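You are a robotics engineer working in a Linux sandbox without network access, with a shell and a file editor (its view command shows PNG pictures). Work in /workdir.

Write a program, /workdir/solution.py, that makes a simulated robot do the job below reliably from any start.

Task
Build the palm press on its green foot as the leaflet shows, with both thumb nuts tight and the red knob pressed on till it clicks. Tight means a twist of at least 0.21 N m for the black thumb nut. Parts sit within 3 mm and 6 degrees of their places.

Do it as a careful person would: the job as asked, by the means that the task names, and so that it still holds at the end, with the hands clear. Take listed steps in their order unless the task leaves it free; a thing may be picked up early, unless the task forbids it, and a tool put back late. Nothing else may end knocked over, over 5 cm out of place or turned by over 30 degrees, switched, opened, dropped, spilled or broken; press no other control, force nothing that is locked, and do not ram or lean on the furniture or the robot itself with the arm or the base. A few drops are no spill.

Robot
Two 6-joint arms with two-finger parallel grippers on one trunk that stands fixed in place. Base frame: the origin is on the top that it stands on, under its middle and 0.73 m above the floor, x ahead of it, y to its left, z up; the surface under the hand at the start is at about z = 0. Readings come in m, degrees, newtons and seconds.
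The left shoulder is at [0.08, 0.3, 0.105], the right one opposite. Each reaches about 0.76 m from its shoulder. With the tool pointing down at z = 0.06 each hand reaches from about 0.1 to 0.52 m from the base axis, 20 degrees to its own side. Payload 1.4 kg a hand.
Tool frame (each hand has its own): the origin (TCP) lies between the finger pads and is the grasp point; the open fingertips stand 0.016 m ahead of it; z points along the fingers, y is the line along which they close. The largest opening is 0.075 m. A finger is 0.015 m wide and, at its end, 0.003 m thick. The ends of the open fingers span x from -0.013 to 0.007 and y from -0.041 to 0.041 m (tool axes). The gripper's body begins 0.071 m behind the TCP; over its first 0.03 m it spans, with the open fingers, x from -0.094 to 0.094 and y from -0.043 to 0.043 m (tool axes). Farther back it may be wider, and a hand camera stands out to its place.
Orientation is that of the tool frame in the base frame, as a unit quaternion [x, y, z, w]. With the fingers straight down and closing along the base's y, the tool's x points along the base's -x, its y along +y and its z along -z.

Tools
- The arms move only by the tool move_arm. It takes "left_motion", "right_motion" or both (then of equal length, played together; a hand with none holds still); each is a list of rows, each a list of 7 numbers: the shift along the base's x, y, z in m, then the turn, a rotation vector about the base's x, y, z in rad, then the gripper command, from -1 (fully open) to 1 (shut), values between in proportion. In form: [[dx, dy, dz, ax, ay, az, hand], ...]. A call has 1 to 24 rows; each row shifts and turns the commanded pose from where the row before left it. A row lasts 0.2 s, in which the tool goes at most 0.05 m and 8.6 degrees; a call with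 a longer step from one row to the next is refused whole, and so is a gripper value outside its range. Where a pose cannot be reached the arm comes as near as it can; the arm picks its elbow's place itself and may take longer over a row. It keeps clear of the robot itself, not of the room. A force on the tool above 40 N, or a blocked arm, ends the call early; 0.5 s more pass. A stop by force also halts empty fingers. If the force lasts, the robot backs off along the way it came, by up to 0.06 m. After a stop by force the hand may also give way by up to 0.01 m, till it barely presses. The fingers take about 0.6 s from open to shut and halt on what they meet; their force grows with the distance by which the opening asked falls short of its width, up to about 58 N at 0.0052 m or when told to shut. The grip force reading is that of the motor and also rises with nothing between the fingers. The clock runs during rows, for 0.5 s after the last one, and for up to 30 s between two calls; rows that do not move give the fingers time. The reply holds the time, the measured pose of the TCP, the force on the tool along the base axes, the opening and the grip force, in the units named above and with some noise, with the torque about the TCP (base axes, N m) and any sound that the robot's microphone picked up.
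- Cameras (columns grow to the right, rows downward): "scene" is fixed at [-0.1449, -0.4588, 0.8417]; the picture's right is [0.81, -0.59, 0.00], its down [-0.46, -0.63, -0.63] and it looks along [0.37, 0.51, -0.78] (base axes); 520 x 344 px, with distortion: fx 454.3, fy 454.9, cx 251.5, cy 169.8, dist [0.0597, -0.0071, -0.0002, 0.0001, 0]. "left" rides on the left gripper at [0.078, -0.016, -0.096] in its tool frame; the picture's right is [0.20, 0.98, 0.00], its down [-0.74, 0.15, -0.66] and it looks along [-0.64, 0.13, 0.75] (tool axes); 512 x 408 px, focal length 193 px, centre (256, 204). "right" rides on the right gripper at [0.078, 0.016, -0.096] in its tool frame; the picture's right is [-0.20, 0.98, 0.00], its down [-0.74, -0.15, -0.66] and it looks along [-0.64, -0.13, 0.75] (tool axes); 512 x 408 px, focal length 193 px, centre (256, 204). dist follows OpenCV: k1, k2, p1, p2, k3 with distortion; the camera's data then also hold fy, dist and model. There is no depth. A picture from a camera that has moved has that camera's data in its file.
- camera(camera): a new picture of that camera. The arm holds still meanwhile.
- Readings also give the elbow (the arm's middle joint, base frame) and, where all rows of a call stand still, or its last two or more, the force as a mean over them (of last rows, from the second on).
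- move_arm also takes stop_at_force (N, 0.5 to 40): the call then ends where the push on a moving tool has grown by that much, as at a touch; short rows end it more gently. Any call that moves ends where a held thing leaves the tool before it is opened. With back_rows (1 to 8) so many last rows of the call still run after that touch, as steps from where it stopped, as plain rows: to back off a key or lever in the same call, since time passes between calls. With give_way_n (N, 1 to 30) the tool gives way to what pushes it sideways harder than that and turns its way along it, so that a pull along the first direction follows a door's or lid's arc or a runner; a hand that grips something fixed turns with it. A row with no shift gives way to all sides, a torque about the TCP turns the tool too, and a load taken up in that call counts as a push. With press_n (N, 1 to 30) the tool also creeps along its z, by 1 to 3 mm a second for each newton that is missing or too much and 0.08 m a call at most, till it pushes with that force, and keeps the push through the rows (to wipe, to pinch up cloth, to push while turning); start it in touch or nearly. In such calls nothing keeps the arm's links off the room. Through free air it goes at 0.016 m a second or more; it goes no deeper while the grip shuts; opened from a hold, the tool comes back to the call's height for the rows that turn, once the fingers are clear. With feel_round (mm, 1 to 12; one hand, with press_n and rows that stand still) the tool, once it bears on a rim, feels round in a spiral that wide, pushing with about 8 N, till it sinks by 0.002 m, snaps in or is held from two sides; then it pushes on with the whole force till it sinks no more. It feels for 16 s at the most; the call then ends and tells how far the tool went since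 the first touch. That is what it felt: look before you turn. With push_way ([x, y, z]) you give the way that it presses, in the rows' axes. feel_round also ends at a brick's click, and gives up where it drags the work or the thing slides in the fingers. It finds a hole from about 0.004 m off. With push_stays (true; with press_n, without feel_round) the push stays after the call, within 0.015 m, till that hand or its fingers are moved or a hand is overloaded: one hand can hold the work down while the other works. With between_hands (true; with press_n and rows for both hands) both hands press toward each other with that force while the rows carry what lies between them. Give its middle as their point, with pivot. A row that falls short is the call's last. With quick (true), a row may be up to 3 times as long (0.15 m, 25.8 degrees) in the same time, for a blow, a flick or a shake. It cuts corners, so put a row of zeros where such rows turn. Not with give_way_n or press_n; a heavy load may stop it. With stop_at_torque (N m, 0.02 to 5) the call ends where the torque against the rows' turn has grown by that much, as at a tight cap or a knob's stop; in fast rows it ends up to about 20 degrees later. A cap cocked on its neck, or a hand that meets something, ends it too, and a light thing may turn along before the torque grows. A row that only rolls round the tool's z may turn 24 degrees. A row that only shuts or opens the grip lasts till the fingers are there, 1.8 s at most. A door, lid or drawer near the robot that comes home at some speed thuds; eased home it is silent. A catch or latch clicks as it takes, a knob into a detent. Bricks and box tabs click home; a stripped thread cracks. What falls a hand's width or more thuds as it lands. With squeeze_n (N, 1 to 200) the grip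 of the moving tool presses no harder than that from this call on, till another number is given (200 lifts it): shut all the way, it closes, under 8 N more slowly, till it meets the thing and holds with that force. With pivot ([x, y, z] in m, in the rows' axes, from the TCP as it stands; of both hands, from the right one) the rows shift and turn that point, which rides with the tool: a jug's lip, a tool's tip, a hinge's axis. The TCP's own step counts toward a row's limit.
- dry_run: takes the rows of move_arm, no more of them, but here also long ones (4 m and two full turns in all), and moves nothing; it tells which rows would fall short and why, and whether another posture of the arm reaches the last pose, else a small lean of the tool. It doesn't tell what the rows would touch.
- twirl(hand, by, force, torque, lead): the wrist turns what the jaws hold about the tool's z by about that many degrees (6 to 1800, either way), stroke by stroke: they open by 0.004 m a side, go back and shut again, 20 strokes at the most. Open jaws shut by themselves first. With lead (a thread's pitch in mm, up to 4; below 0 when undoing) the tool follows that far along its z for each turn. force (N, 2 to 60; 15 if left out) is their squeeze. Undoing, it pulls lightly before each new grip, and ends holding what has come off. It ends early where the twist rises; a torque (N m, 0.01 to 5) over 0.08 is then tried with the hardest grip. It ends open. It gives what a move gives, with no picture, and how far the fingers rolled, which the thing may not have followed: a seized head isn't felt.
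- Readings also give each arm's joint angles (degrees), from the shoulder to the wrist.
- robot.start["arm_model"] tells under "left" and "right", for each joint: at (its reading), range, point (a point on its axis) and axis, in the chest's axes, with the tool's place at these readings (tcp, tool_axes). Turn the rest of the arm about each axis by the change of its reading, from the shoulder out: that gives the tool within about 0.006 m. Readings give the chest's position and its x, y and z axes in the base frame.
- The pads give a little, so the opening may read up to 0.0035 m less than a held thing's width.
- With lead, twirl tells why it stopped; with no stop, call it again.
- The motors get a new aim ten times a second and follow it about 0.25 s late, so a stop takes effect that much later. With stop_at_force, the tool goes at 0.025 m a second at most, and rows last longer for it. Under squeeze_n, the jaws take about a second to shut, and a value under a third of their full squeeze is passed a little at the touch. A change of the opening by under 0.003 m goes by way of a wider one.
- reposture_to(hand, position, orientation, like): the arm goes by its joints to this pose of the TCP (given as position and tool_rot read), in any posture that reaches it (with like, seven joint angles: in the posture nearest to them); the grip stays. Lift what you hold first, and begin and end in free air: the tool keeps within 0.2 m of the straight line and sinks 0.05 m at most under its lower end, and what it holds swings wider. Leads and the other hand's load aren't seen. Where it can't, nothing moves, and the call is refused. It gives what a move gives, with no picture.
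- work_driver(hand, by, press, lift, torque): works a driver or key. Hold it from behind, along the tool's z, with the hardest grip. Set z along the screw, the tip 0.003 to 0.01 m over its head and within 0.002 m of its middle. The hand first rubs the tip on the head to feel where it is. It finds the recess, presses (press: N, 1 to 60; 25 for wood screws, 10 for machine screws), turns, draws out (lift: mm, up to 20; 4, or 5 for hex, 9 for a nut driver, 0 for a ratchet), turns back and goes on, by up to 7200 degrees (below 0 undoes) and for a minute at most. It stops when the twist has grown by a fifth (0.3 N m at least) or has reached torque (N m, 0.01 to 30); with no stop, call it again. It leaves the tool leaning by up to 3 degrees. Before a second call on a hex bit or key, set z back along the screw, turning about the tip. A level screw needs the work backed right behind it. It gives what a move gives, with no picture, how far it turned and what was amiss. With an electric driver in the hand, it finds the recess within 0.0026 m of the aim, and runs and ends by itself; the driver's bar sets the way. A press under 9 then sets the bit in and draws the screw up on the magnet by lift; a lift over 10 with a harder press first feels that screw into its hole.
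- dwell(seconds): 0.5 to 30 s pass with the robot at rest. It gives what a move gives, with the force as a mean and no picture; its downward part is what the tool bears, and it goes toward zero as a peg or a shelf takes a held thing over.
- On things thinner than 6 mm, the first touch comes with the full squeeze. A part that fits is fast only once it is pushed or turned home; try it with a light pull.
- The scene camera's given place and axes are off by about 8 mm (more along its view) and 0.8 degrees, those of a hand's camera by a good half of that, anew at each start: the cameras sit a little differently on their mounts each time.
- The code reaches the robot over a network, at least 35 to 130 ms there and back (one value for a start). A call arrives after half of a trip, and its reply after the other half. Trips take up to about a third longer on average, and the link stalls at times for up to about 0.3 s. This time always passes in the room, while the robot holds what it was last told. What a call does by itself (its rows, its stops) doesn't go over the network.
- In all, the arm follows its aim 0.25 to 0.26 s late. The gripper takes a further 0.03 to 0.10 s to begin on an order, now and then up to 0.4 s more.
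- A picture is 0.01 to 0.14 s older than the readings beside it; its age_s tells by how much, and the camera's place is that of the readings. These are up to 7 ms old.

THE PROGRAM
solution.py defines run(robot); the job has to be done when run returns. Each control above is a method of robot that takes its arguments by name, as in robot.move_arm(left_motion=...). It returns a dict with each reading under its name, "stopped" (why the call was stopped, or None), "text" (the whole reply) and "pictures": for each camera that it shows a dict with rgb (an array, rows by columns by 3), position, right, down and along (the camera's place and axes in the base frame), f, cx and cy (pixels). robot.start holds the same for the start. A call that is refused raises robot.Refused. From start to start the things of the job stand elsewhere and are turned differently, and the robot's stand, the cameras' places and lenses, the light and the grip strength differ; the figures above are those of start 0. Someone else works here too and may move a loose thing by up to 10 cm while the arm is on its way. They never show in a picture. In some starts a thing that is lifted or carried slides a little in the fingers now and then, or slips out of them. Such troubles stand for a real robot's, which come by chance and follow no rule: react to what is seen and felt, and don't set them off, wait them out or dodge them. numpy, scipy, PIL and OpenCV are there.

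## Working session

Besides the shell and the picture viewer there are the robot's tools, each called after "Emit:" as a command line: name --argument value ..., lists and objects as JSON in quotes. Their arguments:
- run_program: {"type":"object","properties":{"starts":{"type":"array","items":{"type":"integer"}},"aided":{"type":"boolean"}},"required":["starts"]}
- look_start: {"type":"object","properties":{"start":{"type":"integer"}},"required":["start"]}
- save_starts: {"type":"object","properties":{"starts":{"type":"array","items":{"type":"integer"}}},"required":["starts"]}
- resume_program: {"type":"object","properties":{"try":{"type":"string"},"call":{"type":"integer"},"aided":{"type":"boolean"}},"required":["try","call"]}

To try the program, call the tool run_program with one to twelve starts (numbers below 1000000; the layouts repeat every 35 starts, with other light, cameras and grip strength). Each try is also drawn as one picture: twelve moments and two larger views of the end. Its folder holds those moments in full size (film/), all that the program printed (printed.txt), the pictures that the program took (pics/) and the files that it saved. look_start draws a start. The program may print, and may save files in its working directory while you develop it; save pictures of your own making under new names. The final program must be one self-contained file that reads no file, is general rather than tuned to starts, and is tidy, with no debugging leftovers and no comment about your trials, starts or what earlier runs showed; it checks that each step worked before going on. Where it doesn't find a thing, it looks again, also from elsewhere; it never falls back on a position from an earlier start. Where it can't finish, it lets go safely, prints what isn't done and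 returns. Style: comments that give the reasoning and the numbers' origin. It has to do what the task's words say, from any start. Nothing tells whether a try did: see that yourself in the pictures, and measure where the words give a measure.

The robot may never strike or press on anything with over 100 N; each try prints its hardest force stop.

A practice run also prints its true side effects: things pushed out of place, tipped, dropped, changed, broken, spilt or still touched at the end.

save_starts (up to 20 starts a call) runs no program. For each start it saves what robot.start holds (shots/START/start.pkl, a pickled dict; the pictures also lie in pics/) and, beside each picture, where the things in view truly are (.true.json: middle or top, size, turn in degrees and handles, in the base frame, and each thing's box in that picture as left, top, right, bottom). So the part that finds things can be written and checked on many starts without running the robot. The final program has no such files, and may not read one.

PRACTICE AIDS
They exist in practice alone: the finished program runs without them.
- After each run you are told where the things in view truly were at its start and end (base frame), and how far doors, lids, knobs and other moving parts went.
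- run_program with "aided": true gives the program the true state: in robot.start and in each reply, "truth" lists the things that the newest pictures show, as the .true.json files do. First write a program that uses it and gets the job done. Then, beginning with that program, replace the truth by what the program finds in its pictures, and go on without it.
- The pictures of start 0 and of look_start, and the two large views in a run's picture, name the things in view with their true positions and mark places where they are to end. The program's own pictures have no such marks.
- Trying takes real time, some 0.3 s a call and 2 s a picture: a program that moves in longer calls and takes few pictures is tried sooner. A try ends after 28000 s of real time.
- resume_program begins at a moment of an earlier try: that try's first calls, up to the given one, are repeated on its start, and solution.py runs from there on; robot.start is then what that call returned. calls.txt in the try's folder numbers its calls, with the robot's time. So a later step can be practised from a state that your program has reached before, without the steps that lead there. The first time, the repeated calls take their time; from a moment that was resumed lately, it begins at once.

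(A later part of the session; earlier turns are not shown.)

```bash
cd /workdir && cat src/c_arm.py src/d_vision.py
```

```text
# ---------------------------------------------------------------- the arms

# Link lengths as robot.start["arm_model"] gives them. Joints here: yaw, shoulder, elbow,
# wrist pitch, wrist swing and roll, signed alike for both arms. The limits keep some
# degrees from the stops.
UPPER_ARM, FOREARM, WRIST = 0.264, np.array([0.245, 0, 0.06]), 0.074
SHOULDER_AHEAD, WRIST_TO_TCP = 0.02, np.array([0.044, 0, 0.1662])
LOWEST = DEG * np.array([-145, -85, 5, -85, -85, -110])
HIGHEST = DEG * np.array([145, 115, 172, 85, 85, 110])
FINGERS_DOWN = hand_axes(0, 0)

# A joint is a spring (N m per rad) toward its aim and sticks till that is some tenths of a
# degree away. These values were fitted to the readings after small steps.
STIFFNESS = np.array([80, 80, 80, 10, 10, 10])
FRICTION = DEG * np.array([0.39, 0.45, 0.82, 0.68, 0.73, 0.6])
FRICTION_PER_LOAD = DEG * np.array([0, 0.09, 0, 0, 0, 0])

# What lies between the readings and the truth, as 5 rows of 6: joint zero errors, the
# camera's error on its mount, the error of the arm's base, flex (rad per N m) and play.
# Typical values and spreads are from calibrating this type of arm on the foot.
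USUAL_ERRORS = np.array([np.zeros(6), np.zeros(6), [0, 0, 0, 0, -1.2 * DEG, 0],
                         DEG * np.array([0, 0.045, 0.06, 0.27, 0.4, 0.15]),
                         DEG * np.array([0.18, 0.05, 0.03, 0.02, 0.05, 0.05])])
ERROR_SPREADS = np.array([DEG * np.array([3, 0.6, 0.6, 2, 2, 4]),
                          [6 * MM] * 3 + [0.4 * DEG] * 3,
                          [25 * MM, 25 * MM, 5 * MM, 0.3 * DEG, 0.5 * DEG, 0.3 * DEG],
                          DEG * np.array([0.001, 0.015, 0.03, 0.07, 0.1, 0.1]),
                          DEG * np.array([0.03, 0.02, 0.02, 0.02, 0.02, 0.02])])


def chain(base, joints):
    """The tool's pose, and a point on each joint's axis with that axis."""
    links = [([0, 0, 0], 2, 0), ([SHOULDER_AHEAD, 0, 0], 1, 0), (UPPER_ARM * UP, 1, np.pi / 2),
             (FOREARM, 1, np.pi / 2), (-WRIST * UP, 0, 0), ([0, 0, 0], 2, 0)]
    place, axes, points, ways = base, np.eye(3), [], []
    for (link, axis, straight), angle in zip(links, joints):
        place = place + axes @ link
        points.append(place)
        ways.append(axes[:, axis])
        axes = axes @ turn(np.eye(3)[axis] * (angle - straight))
    axes = axes @ FINGERS_DOWN
    return pose(place + axes @ WRIST_TO_TCP, axes), np.array(points), np.array(ways)


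def jacobian(base, joints):
    """Shift of the TCP and turn of the tool for each joint's turn."""
    tool, points, ways = chain(base, joints)
    return np.c_[np.cross(ways, tool[:3, 3] - points), ways].T


def unchain(base, tool):
    """The elbow-up joint angles for a pose; one too far away gets a straight elbow."""
    wrist = carry(tool, -WRIST_TO_TCP) - base
    yaw = np.arctan2(wrist[1], wrist[0])
    rest = turn(-yaw * UP) @ tool[:3, :3] @ FINGERS_DOWN
    pitch = np.arctan2(rest[0, 2], rest[2, 2])
    out = np.hypot(*wrist[:2]) - SHOULDER_AHEAD + WRIST * np.sin(pitch)
    up = wrist[2] + WRIST * np.cos(pitch)
    fore = norm(FOREARM)
    cos = (out ** 2 + up ** 2 - UPPER_ARM ** 2 - fore ** 2) / (2 * UPPER_ARM * fore)
    bend = np.arccos(np.clip(cos, -1, 1))
    shoulder = np.arctan2(out, up) - np.arctan2(fore * np.sin(bend),
                                                UPPER_ARM + fore * np.cos(bend))
    elbow = bend + np.arctan2(FOREARM[2], FOREARM[0])
    return np.array([yaw, shoulder, elbow, pitch + np.pi - shoulder - elbow,
                     -np.arcsin(np.clip(rest[1, 2], -1, 1)), np.arctan2(rest[1, 0], rest[1, 1])])


def spare_angle(joints):
    """How far the joints are from their limits; the elbow is kept from going straight."""
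    return min((joints - LOWEST).min(), (HIGHEST - joints).min(), joints[2] - 28 * DEG)


def weight_torques(base, joints):
    """The arm's own weight on each joint; the masses are rough, the fitted flex scales them."""
    tool, points, ways = chain(base, joints)
    masses = np.array([0, 1.5, 1.0, 0.47, 0.4, 0.7])
    middles = np.vstack([(points[:4] + points[1:5]) / 2,
                         points[4] + np.array([[0, 0, 0.02], [0.008, 0, 0.08]]) @ tool[:3, :3].T])
    moments = np.array([masses[i:] @ (middles[i:] - points[i]) for i in range(6)])
    return 9.81 * (ways[:, 1] * moments[:, 0] - ways[:, 0] * moments[:, 1])


class Arm:
    """One arm: its readings, its calibration and the aim that its motors were last given."""

    def __init__(self, robot, name):
        self.robot, self.name = robot, name
        self.side = 1 if name == "left" else -1
        self.base = np.array([0.06, 0.3 * self.side, 0.105])
        self.errors = USUAL_ERRORS.copy()
        self.take_reading(robot.start)
        self.aim = self.target = self.joints  # what the motors are told, and what is meant
        self.trims = np.zeros((2, 6))  # learnt additions to the lead, for turning either way
        self.grip = -1.0
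        self.heard = ""
        self.barred = []  # joint angles at which the arm has been blocked
        self.held = self.in_hand = None  # the part in the fingers and its pose in the tool frame
        self.given_mount = inverse(chain(self.base, self.joints)[0]) @ camera_pose(
            robot.start["pictures"][name])

    def take_reading(self, reply):
        """Joint angles come in steps of 0.1 degree; the TCP's reading (0.1 mm) sharpens them."""
        self.reply = reply
        yaw, shoulder, _, elbow, pitch, swing, roll = reply[self.name + "_joint angles"]
        joints = DEG * np.array([-self.side * yaw, shoulder, elbow, pitch,
                                 self.side * (swing - 90), self.side * roll])
        miss = reply[self.name + "_position"] - chain(self.base, joints)[0][:3, 3]
        slopes = jacobian(self.base, joints)[:3]
        trust = (0.12 * MM / (0.04 * DEG)) ** 2
        self.joints = joints + slopes.T @ np.linalg.solve(slopes @ slopes.T + trust * np.eye(3),
                                                          miss)
        self.opening = reply[self.name + "_gripper_width"]

    def mirrored(self, joints):
        return joints * (self.side, 1, 1, 1, self.side, self.side)

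    def posture(self):
        """All that the true pose depends on: joints, their load, and the side of their play."""
        return (self.joints, weight_torques(self.base, self.joints),
                np.tanh((self.aim - self.joints) / (0.23 * DEG)))

    def stand(self, errors):
        return pose(self.base) @ step(errors[2]) @ pose(-self.base)

    def tool_at(self, posture, errors):
        joints, load, side = posture
        true_joints = joints + errors[0] + errors[3] * load - errors[4] * side
        return self.stand(errors) @ chain(self.base, true_joints)[0]

    def mount(self, errors):
        return self.given_mount @ step(errors[1])

    @property
    def tool(self):
        """Where the tool truly is in the room."""
        return self.tool_at(self.posture(), self.errors)

    def tool_for(self, joints):
        """Where the tool truly is at these joint readings."""
        return self.tool_at((joints, weight_torques(self.base, joints), 0), self.errors)

    @property
    def goal(self):
        """The pose that the tool is meant to have."""
        return self.tool_for(self.target)

    def lead(self, joints, sides):
        """How far beyond the joints the aim has to lie to turn them these ways (1, 0 or -1)."""
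        friction = FRICTION + FRICTION_PER_LOAD * abs(weight_torques(self.base, joints))
        return sides * friction + (self.trims * [1 + sides, 1 - sides]).mean(0)

    def joints_for(self, tool):
        """The joint readings at which the tool truly has this pose."""
        joints = unchain(self.base, inverse(self.stand(self.errors)) @ tool)
        return joints - self.errors[0] - self.errors[3] * weight_torques(self.base, joints)

    def motion(self, aims):
        """The argument of move_arm or dry_run that gives the motors one aim per row."""
        tools = [chain(self.base, aim)[0] for aim in [self.aim, *aims]]
        return {self.name + "_motion": [
            np.r_[after[:3, 3] - before[:3, 3], turn_of(after @ inverse(before)),
                  self.grip].tolist() for before, after in zip(tools, tools[1:])]}

    def can_follow(self, path):
        """Whether the robot's guard against meeting itself lets the arm take this path."""
        thinned = path[::-(len(path) // 24 + 1)][::-1]
        return "fall short" not in self.robot.dry_run(**self.motion(thinned))["text"]

    def send(self, aims, **options):
        """Play the aims. Whatever ends a call early also sets the aim to where the arm is."""
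        aims = np.clip(aims, LOWEST - 2 * DEG, HIGHEST + 2 * DEG)
        for first in range(0, len(aims), 24):
            batch = aims[first:first + 24]
            self.take_reading(self.robot.move_arm(**self.motion(batch), **options))
            self.aim = batch[-1]
            self.heard += self.reply.get("heard") or ""
            if self.reply["stopped"] or "out of reach" in self.reply["text"]:
                self.aim = self.target = self.joints
                raise Failed(f"{self.name} arm: {self.reply['stopped'] or 'out of reach'}")

    def rows_through(self, corners, pace=1.0):
        """Aims from corner to corner in joint space, within a row's 50 mm and 8.6 degrees."""
        aims = [self.aim]
        for corner in corners:
            start, change = aims[-1], corner - aims[-1]
            speeds = np.array([jacobian(self.base, start + share * change) @ change
                               for share in np.linspace(0, 1, 5)])
            need = max(norm(speeds[:, :3]).max() / 0.046, norm(speeds[:, 3:]).max() / (8 * DEG))
            count = int(need / pace) + 1
            aims += [start + change * (i + 1) / count for i in range(count)]
        return aims[1:]

    def restate_aim(self, joints):
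        """Rows are relative; this absolute move makes the motors' aim known."""
        tool = chain(self.base, joints)[0]
        with contextlib.suppress(self.robot.Refused):  # close to the robot's body it declines
            self.take_reading(self.robot.reposture_to(
                hand=self.name, position=tool[:3, 3].tolist(),
                orientation=Rotation.from_matrix(tool[:3, :3]).as_quat().tolist(),
                like=self.reply[self.name + "_joint angles"]))
            self.aim = self.target = joints

    def grips(self, part):
        """Whether the shut fingers stand at the part's width, less what the pads give."""
        return abs(self.opening + 1.5 * MM - HANDLING[part.kind].width) < 3 * MM

    def look(self):
        return View(self, self.robot.camera(camera=self.name)["pictures"][self.name])


# ---------------------------------------------------------------- pictures

def camera_pose(picture):
    axes = np.column_stack([picture["right"], picture["down"], picture["along"]])
    return pose(picture["position"], Rotation.from_matrix(axes).as_matrix())


def sample(image, pixels, smoothing=cv2.INTER_LINEAR):
    """An image's values at a 2-d array of pixel positions; zero outside it."""
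    return cv2.remap(image, pixels.astype(np.float32), None, smoothing)


def ramp(values, zero_at, one_at):
    return np.clip((values - zero_at) / (one_at - zero_at), 0, 1)


class View:
    """A picture from a hand's camera, with the camera's pose in the room."""

    def __init__(self, arm, picture):
        self.arm, self.posture, self.opening = arm, arm.posture(), arm.opening
        self.rgb = np.asarray(picture["rgb"])
        self.focus = picture["f"]
        self.centre = np.array([picture["cx"], picture["cy"]]) - 0.5  # counts pixel middles
        self.foot_fit = None
        self.follow_calibration()

    def follow_calibration(self):
        """Take the pose from the arm's calibration and blank out the hand itself."""
        mount = self.arm.mount(self.arm.errors)
        self.frame = self.arm.tool_at(self.posture, self.arm.errors) @ mount
        hand = self.outline_mask(hand_pieces(self.opening), mount)
        self.clear = 1 - cv2.dilate(hand, np.ones((7, 7), np.uint8))
        self.clear[:3] = self.clear[-3:] = self.clear[:, :3] = self.clear[:, -3:] = 0

    @property
    def eye(self):
        return self.frame[:3, 3]

    def project(self, points, camera=None):
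        """Pixel positions; what lies behind the camera lands far outside the picture."""
        seen = carry(inverse(self.frame if camera is None else camera), points)
        depth = seen[..., 2:]
        pixels = self.centre + self.focus * seen[..., :2] / np.maximum(depth, 0.01)
        return np.where(depth > 0.01, pixels, -1e4)

    def shows(self, points):
        columns, rows = np.clip(np.rint(self.project(points)).astype(int), 0,
                                np.array(self.clear.shape[::-1]) - 1).T
        return self.clear[rows, columns] > 0

    def outline_mask(self, pieces, camera=None):
        """The pixels covered by some convex pieces, each given by its points."""
        mask = np.zeros(self.rgb.shape[:2], np.uint8)
        for points in pieces:
            pixels = self.project(points.reshape(-1, 3), camera)
            pixels = pixels[pixels[:, 0] > -1e4]
            if len(pixels):
                cv2.fillConvexPoly(mask, cv2.convexHull(np.rint(pixels).astype(np.int32)), 1)
        return mask

    def smooth(self, blur=0.6):
        return cv2.GaussianBlur(self.rgb.astype(np.float32), (0, 0), blur)

    def tones(self):
        """Brightness, redness and blueness against the bench top, as logarithms.

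        Ratios to the bench cancel the camera's colour cast; the last two also ignore shadows.
        """
        red, green, blue = cv2.split(np.log((self.smooth(0.8) + 4) / (self.arm.bench_colour + 4)))
        return green, red - green, blue - green

    def colour(self, name):
        """How much each pixel has the named colour, from 0 to 1."""
        return COLOURS[name](*self.tones()).astype(np.float32)


# Each ramp runs from a tone that the bench or a shadow may have to one that the part has.
COLOURS = {
    "green": lambda light, red, blue: ramp(red, -0.2, -0.36),
    "brass": lambda light, red, blue: ramp(blue, -0.4, -0.8),
    "red": lambda light, red, blue: ramp(red, 0.45, 0.8),
    "black": lambda light, red, blue: (ramp(light, -0.3, -0.6) * ramp(blue, -0.05, 0.05)
                                       * ramp(abs(red), 0.3, 0.15)),
    "steel": lambda light, red, blue: (ramp(light, -0.8, -0.5) * ramp(blue, 0.01, 0.06)
                                       * ramp(abs(red), 0.3, 0.15)),
    "ground": lambda light, red, blue: ramp(blue, 0.13, 0.07),
    "hole": lambda light, red, blue: ramp(light, -0.5, -1.3),
    "wood": lambda light, red, blue: ramp(red, 0.05, 0.12) * ramp(blue, -0.05, -0.12),
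    "paper": lambda light, red, blue: ramp(light, -0.5, -0.2) * ramp(blue, 0.05, 0.11),
    "bench": lambda light, red, blue: ramp(np.hypot(red, blue), 0.13, 0.07),
}


def normals_of(view, camera, points, tangents):
    """Pixel positions of edge points and the unit normals of their edges in the picture."""
    pixels = view.project(points, camera)
    along = view.project(points + 0.1 * MM * tangents, camera) - pixels
    return pixels, along[..., ::-1] * (1, -1) / (norm(along)[..., None] + 1e-12)


def find_edges(image, pixels, normals, reach, wire):
    """Offset along each normal to the clearest colour step, or thin line, and its size."""
    offsets = np.arange(-reach - 2.5, reach + 2.51, 0.5)
    across = pixels[:, None] + offsets[:, None] * normals[:, None]
    along = normals[:, None, ::-1] * (1, -1)
    profile = np.atleast_3d(sum(sample(image, across + k * along, cv2.INTER_CUBIC)
                                for k in (-1, 0, 1)) / 3)
    if wire:
        steps = norm(profile[:, 4:-4] - (profile[:, 8:] + profile[:, :-8]) / 2)
    else:
        steps = norm(profile[:, 5:-3] - profile[:, 3:-5])
    before, here, after, offsets = steps[:, :-2], steps[:, 1:-1], steps[:, 2:], offsets[5:-5]
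    peaks = here * ((here >= before) & (here > after))
    best = np.argmax(peaks * np.exp(-(offsets / reach) ** 2), axis=1)
    at = np.arange(len(pixels)), best
    bend = np.minimum(before[at] - 2 * here[at] + after[at], -1e-6)
    return offsets[best] + np.clip(0.25 * (before[at] - after[at]) / bend, -0.5, 0.5), peaks[at]


def visible_edges(view, thing, others=()):
    """The thing's edge points and tangents that no piece of the kit hides in this view."""
    points, tangents = thing.edges(view.eye)
    seen = ~np.any([other.hides(points, view.eye) for other in (thing, *others)], axis=0)
    return points[seen], tangents[seen]


def edge_equations(view, image, camera, points, tangents, reach, wire=False):
    """Normal equations for the camera step that lays the points onto the picture's edges.

    Also returns each point's weight: near 1 on a clear edge that is already met, else near 0.
    """
    shown = view.shows(points)
    if not shown.any():
        return np.zeros((6, 6)), np.zeros(6), np.zeros(0)
    points = points[shown]
    pixels, normals = normals_of(view, camera, points, tangents[shown])
    offsets, sizes = find_edges(image, pixels, normals, reach, wire)
    # Grain makes steps of up to about 3 grey levels.
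    support = sizes ** 2 / (sizes ** 2 + 6 ** 2) / (1 + (offsets / (0.3 * reach)) ** 2) ** 2
    # Edges under 2.5 pixels apart blur into one another.
    apart = pixels[:, None] - pixels
    ahead = abs(np.einsum("ijk,ik->ij", apart, normals))
    beside = abs(np.einsum("ijk,ik->ij", apart, normals[:, ::-1] * (1, -1)))
    crowded = ((ahead > 0.6) & (ahead < 2.5) & (beside < 1.5)).any(1)
    # Neighbouring points err together, so each counts as good to 0.3 of the reach only.
    weights = support * np.where(crowded, 0.1, 1) / (0.3 * reach) ** 2
    seen = carry(inverse(camera), points)
    slopes = np.c_[normals, -(normals * seen[:, :2]).sum(1) / seen[:, 2]]
    slopes *= view.focus / seen[:, 2:]
    slopes = np.c_[-slopes, np.cross(slopes, seen)]
    return slopes.T @ (slopes * weights[:, None]), slopes.T @ (weights * offsets), support


def fit_camera(view, image, edges, start, spreads, reaches):
    """Move a camera from its start pose, held there by the spreads, till the edges match.

    Returns the pose, the information that the picture alone gives, and the points' weights.
    """
    camera, hold = start, np.diag(1 / np.square(spreads))
    for reach in reaches:
        information, pull, support = edge_equations(view, image, camera, *edges, reach)
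        camera = camera @ step(np.linalg.solve(information + hold,
                                               pull + hold @ step_between(camera, start)))
    return camera, information, support


def refine(thing, views, spreads, others, about):
    """Move a thing till its edges match; the spreads hold it back, about a frame in the room."""
    start, images = thing.frame, [view.smooth() for view in views]
    hold = step_outside(inverse(about) @ start)
    hold = hold.T @ np.diag(1 / np.square(spreads)) @ hold
    for reach in (3, 2, 2, 2):
        total, pulls = hold.copy(), hold @ step_between(thing.frame, start)
        for view, image in zip(views, images):
            information, pull, _ = edge_equations(view, image, view.frame,
                                                  *visible_edges(view, thing, others), reach, thing.wire)
            # A step of the thing acts like the opposite step of the camera.
            like = -step_outside(inverse(view.frame) @ thing.frame)
            total, pulls = total + like.T @ information @ like, pulls + like.T @ pull
        thing.frame = thing.frame @ step(np.linalg.solve(total, pulls))


def edge_field(rgb, wire):
    """Each pixel's edge direction as a doubled angle, scaled by how it stands out nearby."""
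    slopes = cv2.GaussianBlur(rgb.astype(np.float32), (0, 0), 0.8)
    if wire:  # a thin line shows in the slope of the slope
        slopes = np.dstack(np.gradient(slopes, axis=(0, 1)))
    down, right = np.gradient(slopes, axis=(0, 1))
    strength = (down ** 2 + right ** 2).sum(2)
    # Grain leaves slopes of about 1.5 grey levels a pixel.
    usual = (strength + cv2.GaussianBlur(strength, (0, 0), 2.5)) + 1.5 ** 2
    return np.dstack([(right ** 2 - down ** 2).sum(2), 2 * (right * down).sum(2)]) / usual[..., None]


def edge_scores(thing, views, frames, others):
    """For each of some nearby poses, the share of a thing's edges that the views bear out."""
    moves = np.array(frames) @ inverse(thing.frame)
    axes, shifts = moves[:, :3, :3].transpose(0, 2, 1), moves[:, None, :3, 3]
    scores, count = np.zeros(len(moves)), 10  # so that a handful of points can't score high
    for view in views:
        points, tangents = visible_edges(view, thing, others)
        if view.shows(points).any():
            pixels, normals = normals_of(view, view.frame, points @ axes + shifts, tangents @ axes)
            left, top = corner = np.maximum(pixels.min((0, 1)) - 8, 0).astype(int)
            right, bottom = (pixels.max((0, 1)) + 8).astype(int)
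            crop = np.s_[top:bottom, left:right]
            field = np.dstack([edge_field(view.rgb[crop], thing.wire), view.clear[crop]])
            (cos, sin, shown), (x, y) = sample(field, pixels - corner).T, normals.T
            scores += (shown * (cos * (x * x - y * y) + sin * 2 * x * y)).sum(0)
            count += shown.sum(0)
    return scores / count


def spread_out(frame, about, *choices):
    """A pose moved in all the ways that lists of shifts and turns about a frame combine to."""
    sixes = np.array(list(itertools.product(*choices)), float)
    moves = np.tile(np.eye(4), (len(sixes), 1, 1))
    moves[:, :3, 3], moves[:, :3, :3] = sixes[:, :3], Rotation.from_rotvec(sixes[:, 3:]).as_matrix()
    return about @ moves @ inverse(about) @ frame


def locate(thing, views, frames, spreads, others=(), about=None):
    """The best of some poses for a thing, refined, and the share of its edges that are met.

    A pose some millimetres from the expected one has to be better by a sixth to win.
    """
    moved = Thing(thing.kind, thing.frame)
    ends = np.c_[thing.hull[::20], np.ones(len(thing.hull[::20]))].T
    off = np.square((frames - thing.frame) @ ends).sum(1).mean(1)
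    liking, best = 6 + np.exp(-off / (4 * MM) ** 2), -np.inf
    for angle in DEG * np.arange(0, 360, 45 if thing.wire else 360):  # where the wire begins
        scores = liking * edge_scores(thing, views, spun(frames, angle), others)
        if scores.max() > best:
            best, moved.frame, back = scores.max(), spun(frames[scores.argmax()], angle), -angle
    refine(moved, views, spreads, others, pose(moved.middle) if about is None else about)
    return spun(moved.frame, back), edge_scores(moved, views, [moved.frame], others)[0]


def both_ways(most, pitch):
    count = int(most / pitch)
    return pitch * np.arange(-count, count + 1)


def locate_resting(thing, views, within, others=()):
    """Locate a thing that keeps its height and tilt; it may have shifted and turned a little."""
    shifts = both_ways(within, 1.3 * MM)
    turns = [0] if thing.looks_round else both_ways(within, 2 * MM) / thing.reach
    frames = spread_out(thing.frame, pose(thing.middle), shifts, shifts, [0], [0], [0], turns)
    return locate(thing, views, frames, [3 * MM, 3 * MM, 0.3 * MM, 0.1 * DEG, 0.1 * DEG, 10 * DEG],
                  others)


def locate_held(part, view, tool, others):
    """Locate a part in the fingers. They centre it along y, but it may slide down or swing."""
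    pads = tool @ pose(PAD)
    level = pads @ pose(axes=turn([0, np.arctan2(-tool[2, 0], -tool[2, 2]), 0]))
    frames = spread_out(part.frame, level, both_ways(5 * MM, 1.2 * MM), [0],
                        MM * np.arange(-3, 34, 1.5), [0], both_ways(15 * DEG, 2 * MM / part.reach), [0])
    return locate(part, [view], frames, [1.5 * MM, 0.3 * MM, 1.5 * MM, 0.3 * DEG, 2 * DEG, 0.3 * DEG],
                  others, pads)


def best_shift(evidence, mask, reach):
    """The shift in pixels that lays a mask over the most evidence, which is signed."""
    padded = np.pad(evidence.astype(np.float32), reach)
    scores = cv2.matchTemplate(padded, mask.astype(np.float32), cv2.TM_CCORR)
    return np.array(cv2.minMaxLoc(scores)[3]) - reach


class Plan:
    """A top-down grid over the bench; rows run along x, columns along y."""

    def __init__(self, least, most, cell):
        self.least, self.cell = np.array(least), cell
        self.places = np.stack(np.meshgrid(*(np.arange(a, b, cell) for a, b in zip(least, most)),
                                           indexing="ij"), -1)

    def pixels(self, view, height):
        return view.project(np.dstack([self.places, np.full(self.places.shape[:2], height)]))

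    def offsets(self, reach):
        """The x and y of the cells of a square kernel."""
        count = int(np.ceil(reach / self.cell))
        return self.cell * np.mgrid[-count:count + 1, -count:count + 1]


def mean_under(image, kernel):
    kernel = kernel.astype(np.float32)
    return cv2.filter2D(image.astype(np.float32), -1, kernel / kernel.sum(),
                        borderType=cv2.BORDER_CONSTANT)
```

```bash
cd /workdir && cat src/e_calibration.py src/f_search.py
```

```text
# ---------------------------------------------------------------- calibration

def measure_bench_colour(arm, views):
    """Most of what lies just before the robot is bare bench, so the median is its colour."""
    plan, colours = Plan((0.1, -0.4), (0.4, 0.4), 5 * MM), []
    for view in views:
        pixels = plan.pixels(view, 0)
        colours.append(sample(view.rgb, pixels)[sample(view.clear, pixels) > 0])
    arm.bench_colour = np.median(np.vstack(colours), axis=0).astype(np.float32)


def fit_fingers(arm, views):
    """Find the camera on its mount from the outline of the open fingers.

    The fingers are dark and keep still while the background changes, so a bright
    percentile over the views shows them against a plain ground.
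    """
    view = views[0]
    image = np.percentile([each.rgb for each in views], 75, axis=0).astype(np.float32)
    image = cv2.GaussianBlur(image, (0, 0), 0.6)
    grey = image.mean(2).astype(np.uint8)
    dark = grey < cv2.threshold(grey, 0, 1, cv2.THRESH_OTSU)[0]
    edges = np.vstack([line_points(*(MM * np.array([start, end]) + (0, view.opening / 2, 0))
                                   * (1, side, 1), count)
                       for start, end, count in FINGER_OUTLINE for side in (-1, 1)])
    fits = []
    for nearer in (-8 * MM, 0, 8 * MM):
        start = arm.given_mount @ pose(nearer * UP)
        mask = view.outline_mask(hand_pieces(view.opening), start)
        shift = best_shift(dark - 0.5, mask, 45)
        # The middle of a finger is about 0.1 m from the lens.
        start = start @ pose([*(-shift * 0.1 / view.focus), 0])
        fits.append(fit_camera(view, image, (edges[:, :3], edges[:, 3:]), start, ERROR_SPREADS[1],
                               (16, 12, 9, 6, 4, 3, 2, 2)))
    mount, information, support = max(fits, key=lambda fit: fit[2].mean())
    note('fingers', arm.name, support.mean(), step_between(arm.given_mount, mount) / ([MM] * 3 + [DEG] * 3))  #DBG
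    arm.finger_fit = mount, information
    arm.errors[1] = step_between(arm.given_mount, mount)


def spot_foot(views):
    """The foot, to within the uncalibrated arms' 3 cm: the one green plate of its size."""
    plan, best, found = Plan((0.0, -0.65), (0.55, 0.65), 4 * MM), 0.55, None
    plate, (x, y) = SHAPES["foot"][0], plan.offsets(0.125)
    for view in views:
        green = sample(view.colour("green") * view.clear, plan.pixels(view, plate.high))
        for heading in DEG * np.arange(0, 180, 10):
            cos, sin = np.cos(heading), np.sin(heading)
            beyond = np.maximum(abs(x * cos + y * sin) - plate.half_x,
                                abs(y * cos - x * sin) - plate.half_y)
            scores = (mean_under(green, beyond < 0)
                      - mean_under(green, (beyond > 10 * MM) & (beyond < 25 * MM)))
            scores[plan.places[..., 0] > 0.42] = 0  # farther out stands the leaflet's drawing
            if scores.max() > best:
                best, place = scores.max(), plan.places.reshape(-1, 2)[scores.argmax()]
                found = Thing("foot", pose([*place, 0], turn(heading * UP)))
    note('foot', best, found and found.frame[:2])  #DBG
    return found


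def match_foot_roughly(view, foot):
    """Measure a camera's pose that may be 40 pixels off, by the foot's green outline."""
    green = view.colour("green")
    plate = Thing("foot", foot.frame)
    plate.solids = plate.solids[:1]
    outline = [plate.edges(view.eye)[0]]
    view.foot_fit = None
    if view.shows(outline[0]).mean() < 0.4:
        return
    shift = best_shift((green - 0.5) * view.clear, view.outline_mask(outline), 50)
    middle = view.project(foot.place) - view.centre
    expected, seen = np.r_[middle, view.focus], np.r_[middle + shift, view.focus]
    view.frame = view.frame @ pose(axes=turn(np.cross(seen / norm(seen),
                                                      expected / norm(expected))))
    points, tangents = visible_edges(view, plate)
    inside = cv2.erode(view.outline_mask(outline), np.ones((5, 5), np.uint8))
    if len(points):
        rim = sample(inside, view.project(points)[None], cv2.INTER_NEAREST)[0] == 0
        camera, information, support = fit_camera(
            view, 100 * green, (points[rim], tangents[rim]), view.frame,
            [15 * MM] * 3 + [5 * DEG] * 3, (16, 12, 9, 6, 6))
        if support.sum() > 30:  # shadows shift the whole outline, so it counts for a tenth
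            view.foot_fit = camera, information / 10


def match_foot(view, foot, others=()):
    """Measure the camera's pose against the foot's edges; keep it if enough of them match."""
    camera, information, support = fit_camera(
        view, view.smooth(), visible_edges(view, foot, others), view.frame,
        [5 * MM] * 3 + [2 * DEG] * 3, (4, 3, 3, 2, 2, 2))
    good = support.sum() > max(40, 0.3 * len(support))
    view.foot_fit = (camera, information) if good else None


def whitener(information, floor):
    """Turns a pose's error into standard deviations, allowing for a floor of other errors."""
    spread = np.linalg.inv(information + np.eye(6)) + np.diag(np.square(floor))
    return np.linalg.cholesky(np.linalg.inv(spread)).T


def fit_errors(arm, views):
    """Fit the arm's errors to its views of the foot and of its own fingers.

    Returns how many views agree with the result.
    """
    views = [view for view in views if view.foot_fit]
    # The error model leaves about 0.3 mm and 0.08 degrees unexplained.
    scales = [whitener(view.foot_fit[1], [0.3 * MM] * 3 + [0.08 * DEG] * 3) for view in views]
    finger_scale = whitener(arm.finger_fit[1], [0.2 * MM] * 3 + [0.1 * DEG] * 3)

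    def misses(scores):
        errors = USUAL_ERRORS + ERROR_SPREADS * scores.reshape(5, 6)
        mount = arm.mount(errors)
        return np.array([finger_scale @ step_between(arm.finger_fit[0], mount)] + [
            scale @ step_between(view.foot_fit[0], arm.tool_at(view.posture, errors) @ mount)
            for view, scale in zip(views, scales)])

    scores = ((arm.errors - USUAL_ERRORS) / ERROR_SPREADS).ravel()
    for _ in range(3):
        miss = misses(scores)
        slopes = np.array([(misses(scores + 0.01 * unit) - miss).ravel() / 0.01
                           for unit in np.eye(30)]).T
        weights = np.ones(len(miss))
        for _ in range(8):  # reweighting drops a view that has locked onto the wrong edges
            weighted = slopes.T * np.repeat(weights, 6)
            change = -np.linalg.solve(weighted @ slopes + np.eye(30),
                                      weighted @ miss.ravel() + scores)
            left = np.square(miss + (slopes @ change).reshape(-1, 6)).sum(1)
            weights = 1 / (1 + (left / max(15, 2 * np.median(left))) ** 2)
        scores = scores + change
    arm.errors = USUAL_ERRORS + ERROR_SPREADS * scores.reshape(5, 6)
    note('errors', arm.name, left.round(0), 'prior', (scores ** 2).sum())  #DBG
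    return int((left[1:] < 25).sum())


def centre_room(arms, foot):
    """Shift and turn the room's frame so that the two bases lie where they should, on average."""
    left, right = (carry(arm.stand(arm.errors), arm.base) for arm in arms)
    axes = turn(np.arctan2(*(left - right)[:2]) * UP)
    change = pose((arms[0].base + arms[1].base - axes @ (left + right)) * (0.5, 0.5, 0), axes)
    foot.frame = change @ foot.frame
    for arm in arms:
        base = pose(arm.base)
        arm.errors[2] = step_between(base, change @ arm.stand(arm.errors) @ base)


def calibrate(arms, views, foot):
    """Calibrate both arms; returns for each how many of its views bear the result out."""
    own = {arm: [view for view in views if view.arm is arm] for arm in arms}
    for arm in arms:
        fit_fingers(arm, own[arm])
    for match in [match_foot_roughly] * 2 + [match_foot] * 3:
        centre_room(arms, foot)
        for view in views:
            view.follow_calibration()
            match(view, foot)
        agreeing = [fit_errors(arm, own[arm]) for arm in arms]
    for view in views:
        view.follow_calibration()
    return agreeing


def viewpoints(arm, target, count, allowed, avoid=(), lowest=0.175):
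    """Joint angles, as unlike as can be, from which the camera has the target in full view."""
    bearing = np.arctan2(*(target - arm.base)[1::-1])
    options = []
    for roll, tilt, lean, height, column in itertools.product(
            DEG * np.arange(-90, 91, 30), DEG * np.array([5, 15, 25, 40]),
            DEG * np.array([-20, 0, 20]), (lowest, lowest + 0.05), (-0.45, 0, 0.45)):
        axes = hand_axes(bearing, tilt, lean) @ turn(roll * UP)
        camera = pose(height * UP, axes) @ arm.given_mount
        # The fingers fill the picture from just above its middle down; aim above them.
        ray = camera[:3, :3] @ [column, -0.6, 1]
        if ray[2] > -0.6 * norm(ray):
            continue
        spot = camera[:3, 3] + ray * (target[2] - camera[2, 3]) / ray[2]
        tool = pose(target - spot + height * UP, axes)
        joints = arm.joints_for(tool)
        if spare_angle(joints) > 0 and allowed(arm, joints):
            options.append(joints)
    chosen = list(avoid) or options[:1]
    while options and len(chosen) < len(avoid) + count:
        # Roll spans three times the range of the other joints, so it is scaled down.
        gaps = norm((np.array(options)[:, None] - chosen) * (1, 1, 1, 1, 1, 0.4)).min(1)
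        chosen.append(options.pop(int(gaps.argmax())))
    return sorted(chosen[len(avoid):], key=lambda joints: joints[5])


# ---------------------------------------------------------------- finding things

# Each part's colour from above, and the tilts about its x axis at which it can come to rest.
LOOKS = {"bridge": ("green", (0, 180)), "die": ("brass", (0, 90, 180)),
         "knob": ("red", (0, 59.5, 90, 180)), "nut": ("black", (0, 90, 180)),
         "sleeve": ("steel", (0, 90)), "ram": ("steel", (0, 84.3)), "spring": ("steel", (0, 90))}


def mosaics(views, plan, layers):
    """For each colour and height, the share of the views that see that colour at each cell.

    Steep and near views count most. Only what truly lies at the height gets them all.
    """
    sums = np.zeros((len(layers), *plan.places.shape[:2], 2), np.float32)
    for view in views:
        rows, columns = np.indices(view.clear.shape)
        rays = np.dstack([columns - view.centre[0], rows - view.centre[1], view.focus + 0 * rows])
        steep = np.maximum(-rays @ view.frame[2, :3] / norm(rays), 0)
        weight, tones = (view.clear * steep ** 4 / view.eye[2] ** 2).astype(np.float32), view.tones()
        lens = np.array([[view.focus, 0, view.centre[0]], [0, view.focus, view.centre[1]], UP])
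        for total, (colour, height) in zip(sums, layers):
            cells = [[0, plan.cell, plan.least[0]], [plan.cell, 0, plan.least[1]], height * UP, UP]
            total += cv2.warpPerspective(
                np.dstack([COLOURS[colour](*tones) * weight, weight]),
                lens @ inverse(view.frame)[:3] @ cells, total.shape[1::-1],
                flags=cv2.INTER_LINEAR | cv2.WARP_INVERSE_MAP)
    return sums[..., 0] / (sums[..., 1] + 1e-3)


def sightings(thing, shares, plan, free):
    """Poses in which a thing, given resting at the origin, would fill a patch of its colour."""
    flat, scores = Thing(thing.kind, thing.frame), []
    headings = DEG * np.arange(0, 360, 360 if thing.looks_round else 10)
    for heading in headings:
        outline = carry(pose(axes=turn(heading * UP)) @ flat.frame, flat.hull)[:, 1::-1] / plan.cell
        half = int(abs(outline).max() + 10 * MM / plan.cell)
        inside = cv2.fillConvexPoly(np.zeros((2 * half + 1,) * 2, np.uint8),
                                    cv2.convexHull(np.rint(outline + half).astype(np.int32)), 1)
        beyond = plan.cell * cv2.distanceTransform(1 - inside, cv2.DIST_L2, 5)
        scores.append(mean_under(shares, inside)
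                      - 0.7 * mean_under(shares, (beyond > 3 * MM) & (beyond < 9 * MM)))
    scores = np.array(scores) * free
    for _ in range(5):
        heading, *cell = np.unravel_index(scores.argmax(), scores.shape)
        if scores.max() < 0.15:
            break
        place = plan.places[tuple(cell)]
        for end in (0,) if thing.looks_round or thing.kind == "bridge" else (0, np.pi):
            yield scores.max(), pose([*place, 0], turn((headings[heading] + end) * UP)) @ thing.frame
        scores[:, norm(plan.places - place) < 15 * MM] = 0


def leaflet_fronts(shares, plan):
    """For each column of the plan, the x at which the bench gives way to a leaflet."""
    paper = mean_under(shares, np.ones((3, 3))) > 0.5
    paper[plan.places[..., 0] < 0.35] = False  # nearer, what is pale is robot or kit
    paper[-1] = True
    # The median passes over steel parts, which are as pale as paper but narrow.
    fronts = plan.places[paper.argmax(0), 0, 0]
    fronts = median_filter(fronts, int(0.15 / plan.cell), mode="nearest")
    return minimum_filter1d(fronts, int(0.03 / plan.cell))


def best_views(thing, views, count=5):
    whole = [view for view in views if view.shows(thing.edges(view.eye)[0]).mean() > 0.6]
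    return sorted(whole, key=lambda view: norm(view.eye - thing.place))[:count]


class Bench:
    """The foot, the parts, and all else that the hands have to keep clear of."""

    def __init__(self, views, foot):
        self.foot = foot
        self.parts = [Thing(kind) for kind in (*LOOKS, "sleeve", "nut")]
        self.plan = plan = Plan((-0.06, -0.8), (0.66, 0.7), 2 * MM)
        paper, bare, green, wood, black = mosaics(
            views, plan, [(colour, 0) for colour in ("paper", "bench", "green", "wood", "black")])
        self.fronts = leaflet_fronts(paper, plan)
        covered = (bare < 0.5) & (green < 0.2)
        walled = covered[abs(plan.places[:, 0, 0] - 0.28) < 0.12].mean(0) > 0.9
        self.wall = plan.places[0, walled & (plan.places[0, :, 1] < -0.45), 1].max(initial=-0.8)
        # Wooden holders stand up to 38 mm high, the arms' base plates under 10.
        self.patches = [(self.distances_to(wood > 0.5), 38 * MM),
                        (self.distances_to(black > 0.5), 10 * MM)]
        self.fixed = [Thing("robot", pose())]

    def distances_to(self, mask):
        """Each cell's distance from those patches of a mask that are wider than any part."""
        wide = cv2.morphologyEx(mask.astype(np.uint8), cv2.MORPH_OPEN,
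                                np.ones((int(45 * MM / self.plan.cell),) * 2, np.uint8))
        return self.plan.cell * np.minimum(cv2.distanceTransform(1 - wide, cv2.DIST_L2, 5), 1000)

    def things(self, *but):
        return [thing for thing in (self.foot, *self.parts)
                if thing.frame is not None and thing not in but]

    def loose(self):
        return [part for part in self.parts if part.frame is not None and not part.fitted]

    def distance(self, points, *but):
        """How far points are from everything but the named things; beyond 5 cm only roughly."""
        cells = np.rint((points[:, :2] - self.plan.least) / self.plan.cell).astype(int)
        rows, columns = np.clip(cells, 0, np.array(self.plan.places.shape[:2]) - 1).T
        x, y, z = points.T
        # A leaflet leans back by 27 degrees.
        gaps = [0.89 * (self.fronts[columns] - x) + 0.45 * z, y - self.wall,
                2 * z]  # the bench's height is known best, so half the gap to it will do
        gaps += [thing.distance(points) for thing in self.fixed]
        gaps += [np.hypot(distances[rows, columns], np.maximum(z - height, 0))
                 for distances, height in self.patches]
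        gaps = np.min(gaps, axis=0)
        for thing in self.things(*but):
            near = norm(points - thing.place) < thing.reach + 0.05
            if near.any():
                gaps[near] = np.minimum(gaps[near], thing.distance(points[near]))
        return gaps

    def free_cells(self, plan, height, *but):
        points = np.insert(plan.places.reshape(-1, 2), 2, height, axis=1)
        return (self.distance(points, *but) > 3 * MM).reshape(plan.places.shape[:2]).astype(np.uint8)

    def stopovers(self, part, arms, tilts):
        """Poses for a part on the most open spots that are handy for the arms."""
        plan = Plan((-0.05, -0.7), (0.6, 0.7), 5 * MM)
        low, high = (plan.cell * cv2.distanceTransform(self.free_cells(plan, height, part),
                                                       cv2.DIST_L2, 5) for height in (0.005, 0.07))
        scores = np.minimum(low, 0.06) + np.minimum(high, 0.12)  # the hand is wider at the top
        scores[low < norm(part.hull[:, :2]).max() + 12 * MM] = -np.inf
        x, y = plan.places[..., 0], plan.places[..., 1] - self.foot.place[1]
        scores[(x < 0.1) | (y > 0.22) | (y < -0.32)] = -np.inf  # keep to the kit's own area
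        # An arm is freest from 0.22 to 0.38 m off its base.
        strains = [np.maximum(abs(norm(plan.places - arm.base[:2]) - 0.3) - 0.08, 0) for arm in arms]
        frames = []
        for strain in strains + [np.mean(strains, axis=0)]:
            handy = scores - 0.4 * strain
            if np.isfinite(handy.max()):
                spot = plan.places.reshape(-1, 2)[handy.argmax()]
                scores[norm(plan.places - spot) < 0.04] = -np.inf
                frames += [part.resting([*spot, 0], turn(heading * DEG * UP) @ turn([0, tilt * DEG, 0]))
                           for heading in range(0, 360, 15) for tilt in tilts]
        return frames

    def find_missing(self, views, fallen):
        """Give each part whose place is unknown the best pose that the views bear out.

        Parts stand upright on the bench; one that has fallen may also lie, or be on the foot.
        """
        missing, plan = [part for part in self.parts if part.frame is None], self.plan
        floors = {0: self.free_cells(plan, 5 * MM)}
        if fallen:
            floors[18 * MM] = self.free_cells(plan, 27 * MM) & (
                self.free_cells(plan, 5 * MM, self.foot) > floors[0])
        guesses, layers = [], []
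        for kind, floor in itertools.product(sorted({part.kind for part in missing}), floors):
            colour, tilts = LOOKS[kind]
            for tilt in tilts if fallen else [0]:
                thing = Thing(kind)
                thing.frame = thing.resting(floor * UP, turn([tilt * DEG, 0, 0]))
                hull = carry(thing.frame, thing.hull)
                guesses.append((thing, floors[floor]))
                layers.append((colour, np.median(hull[~thing.hides(hull, 0.3 * UP), 2])))
        checked = []
        for (guess, free), shares in zip(guesses, mosaics(views, plan, layers)):
            for share, frame in sightings(guess, shares, plan, free):
                thing = Thing(guess.kind, frame)
                thing.frame, met = locate_resting(thing, best_views(thing, views), 7 * MM, self.things())
                checked.append((met, share, thing))
        return checked
```

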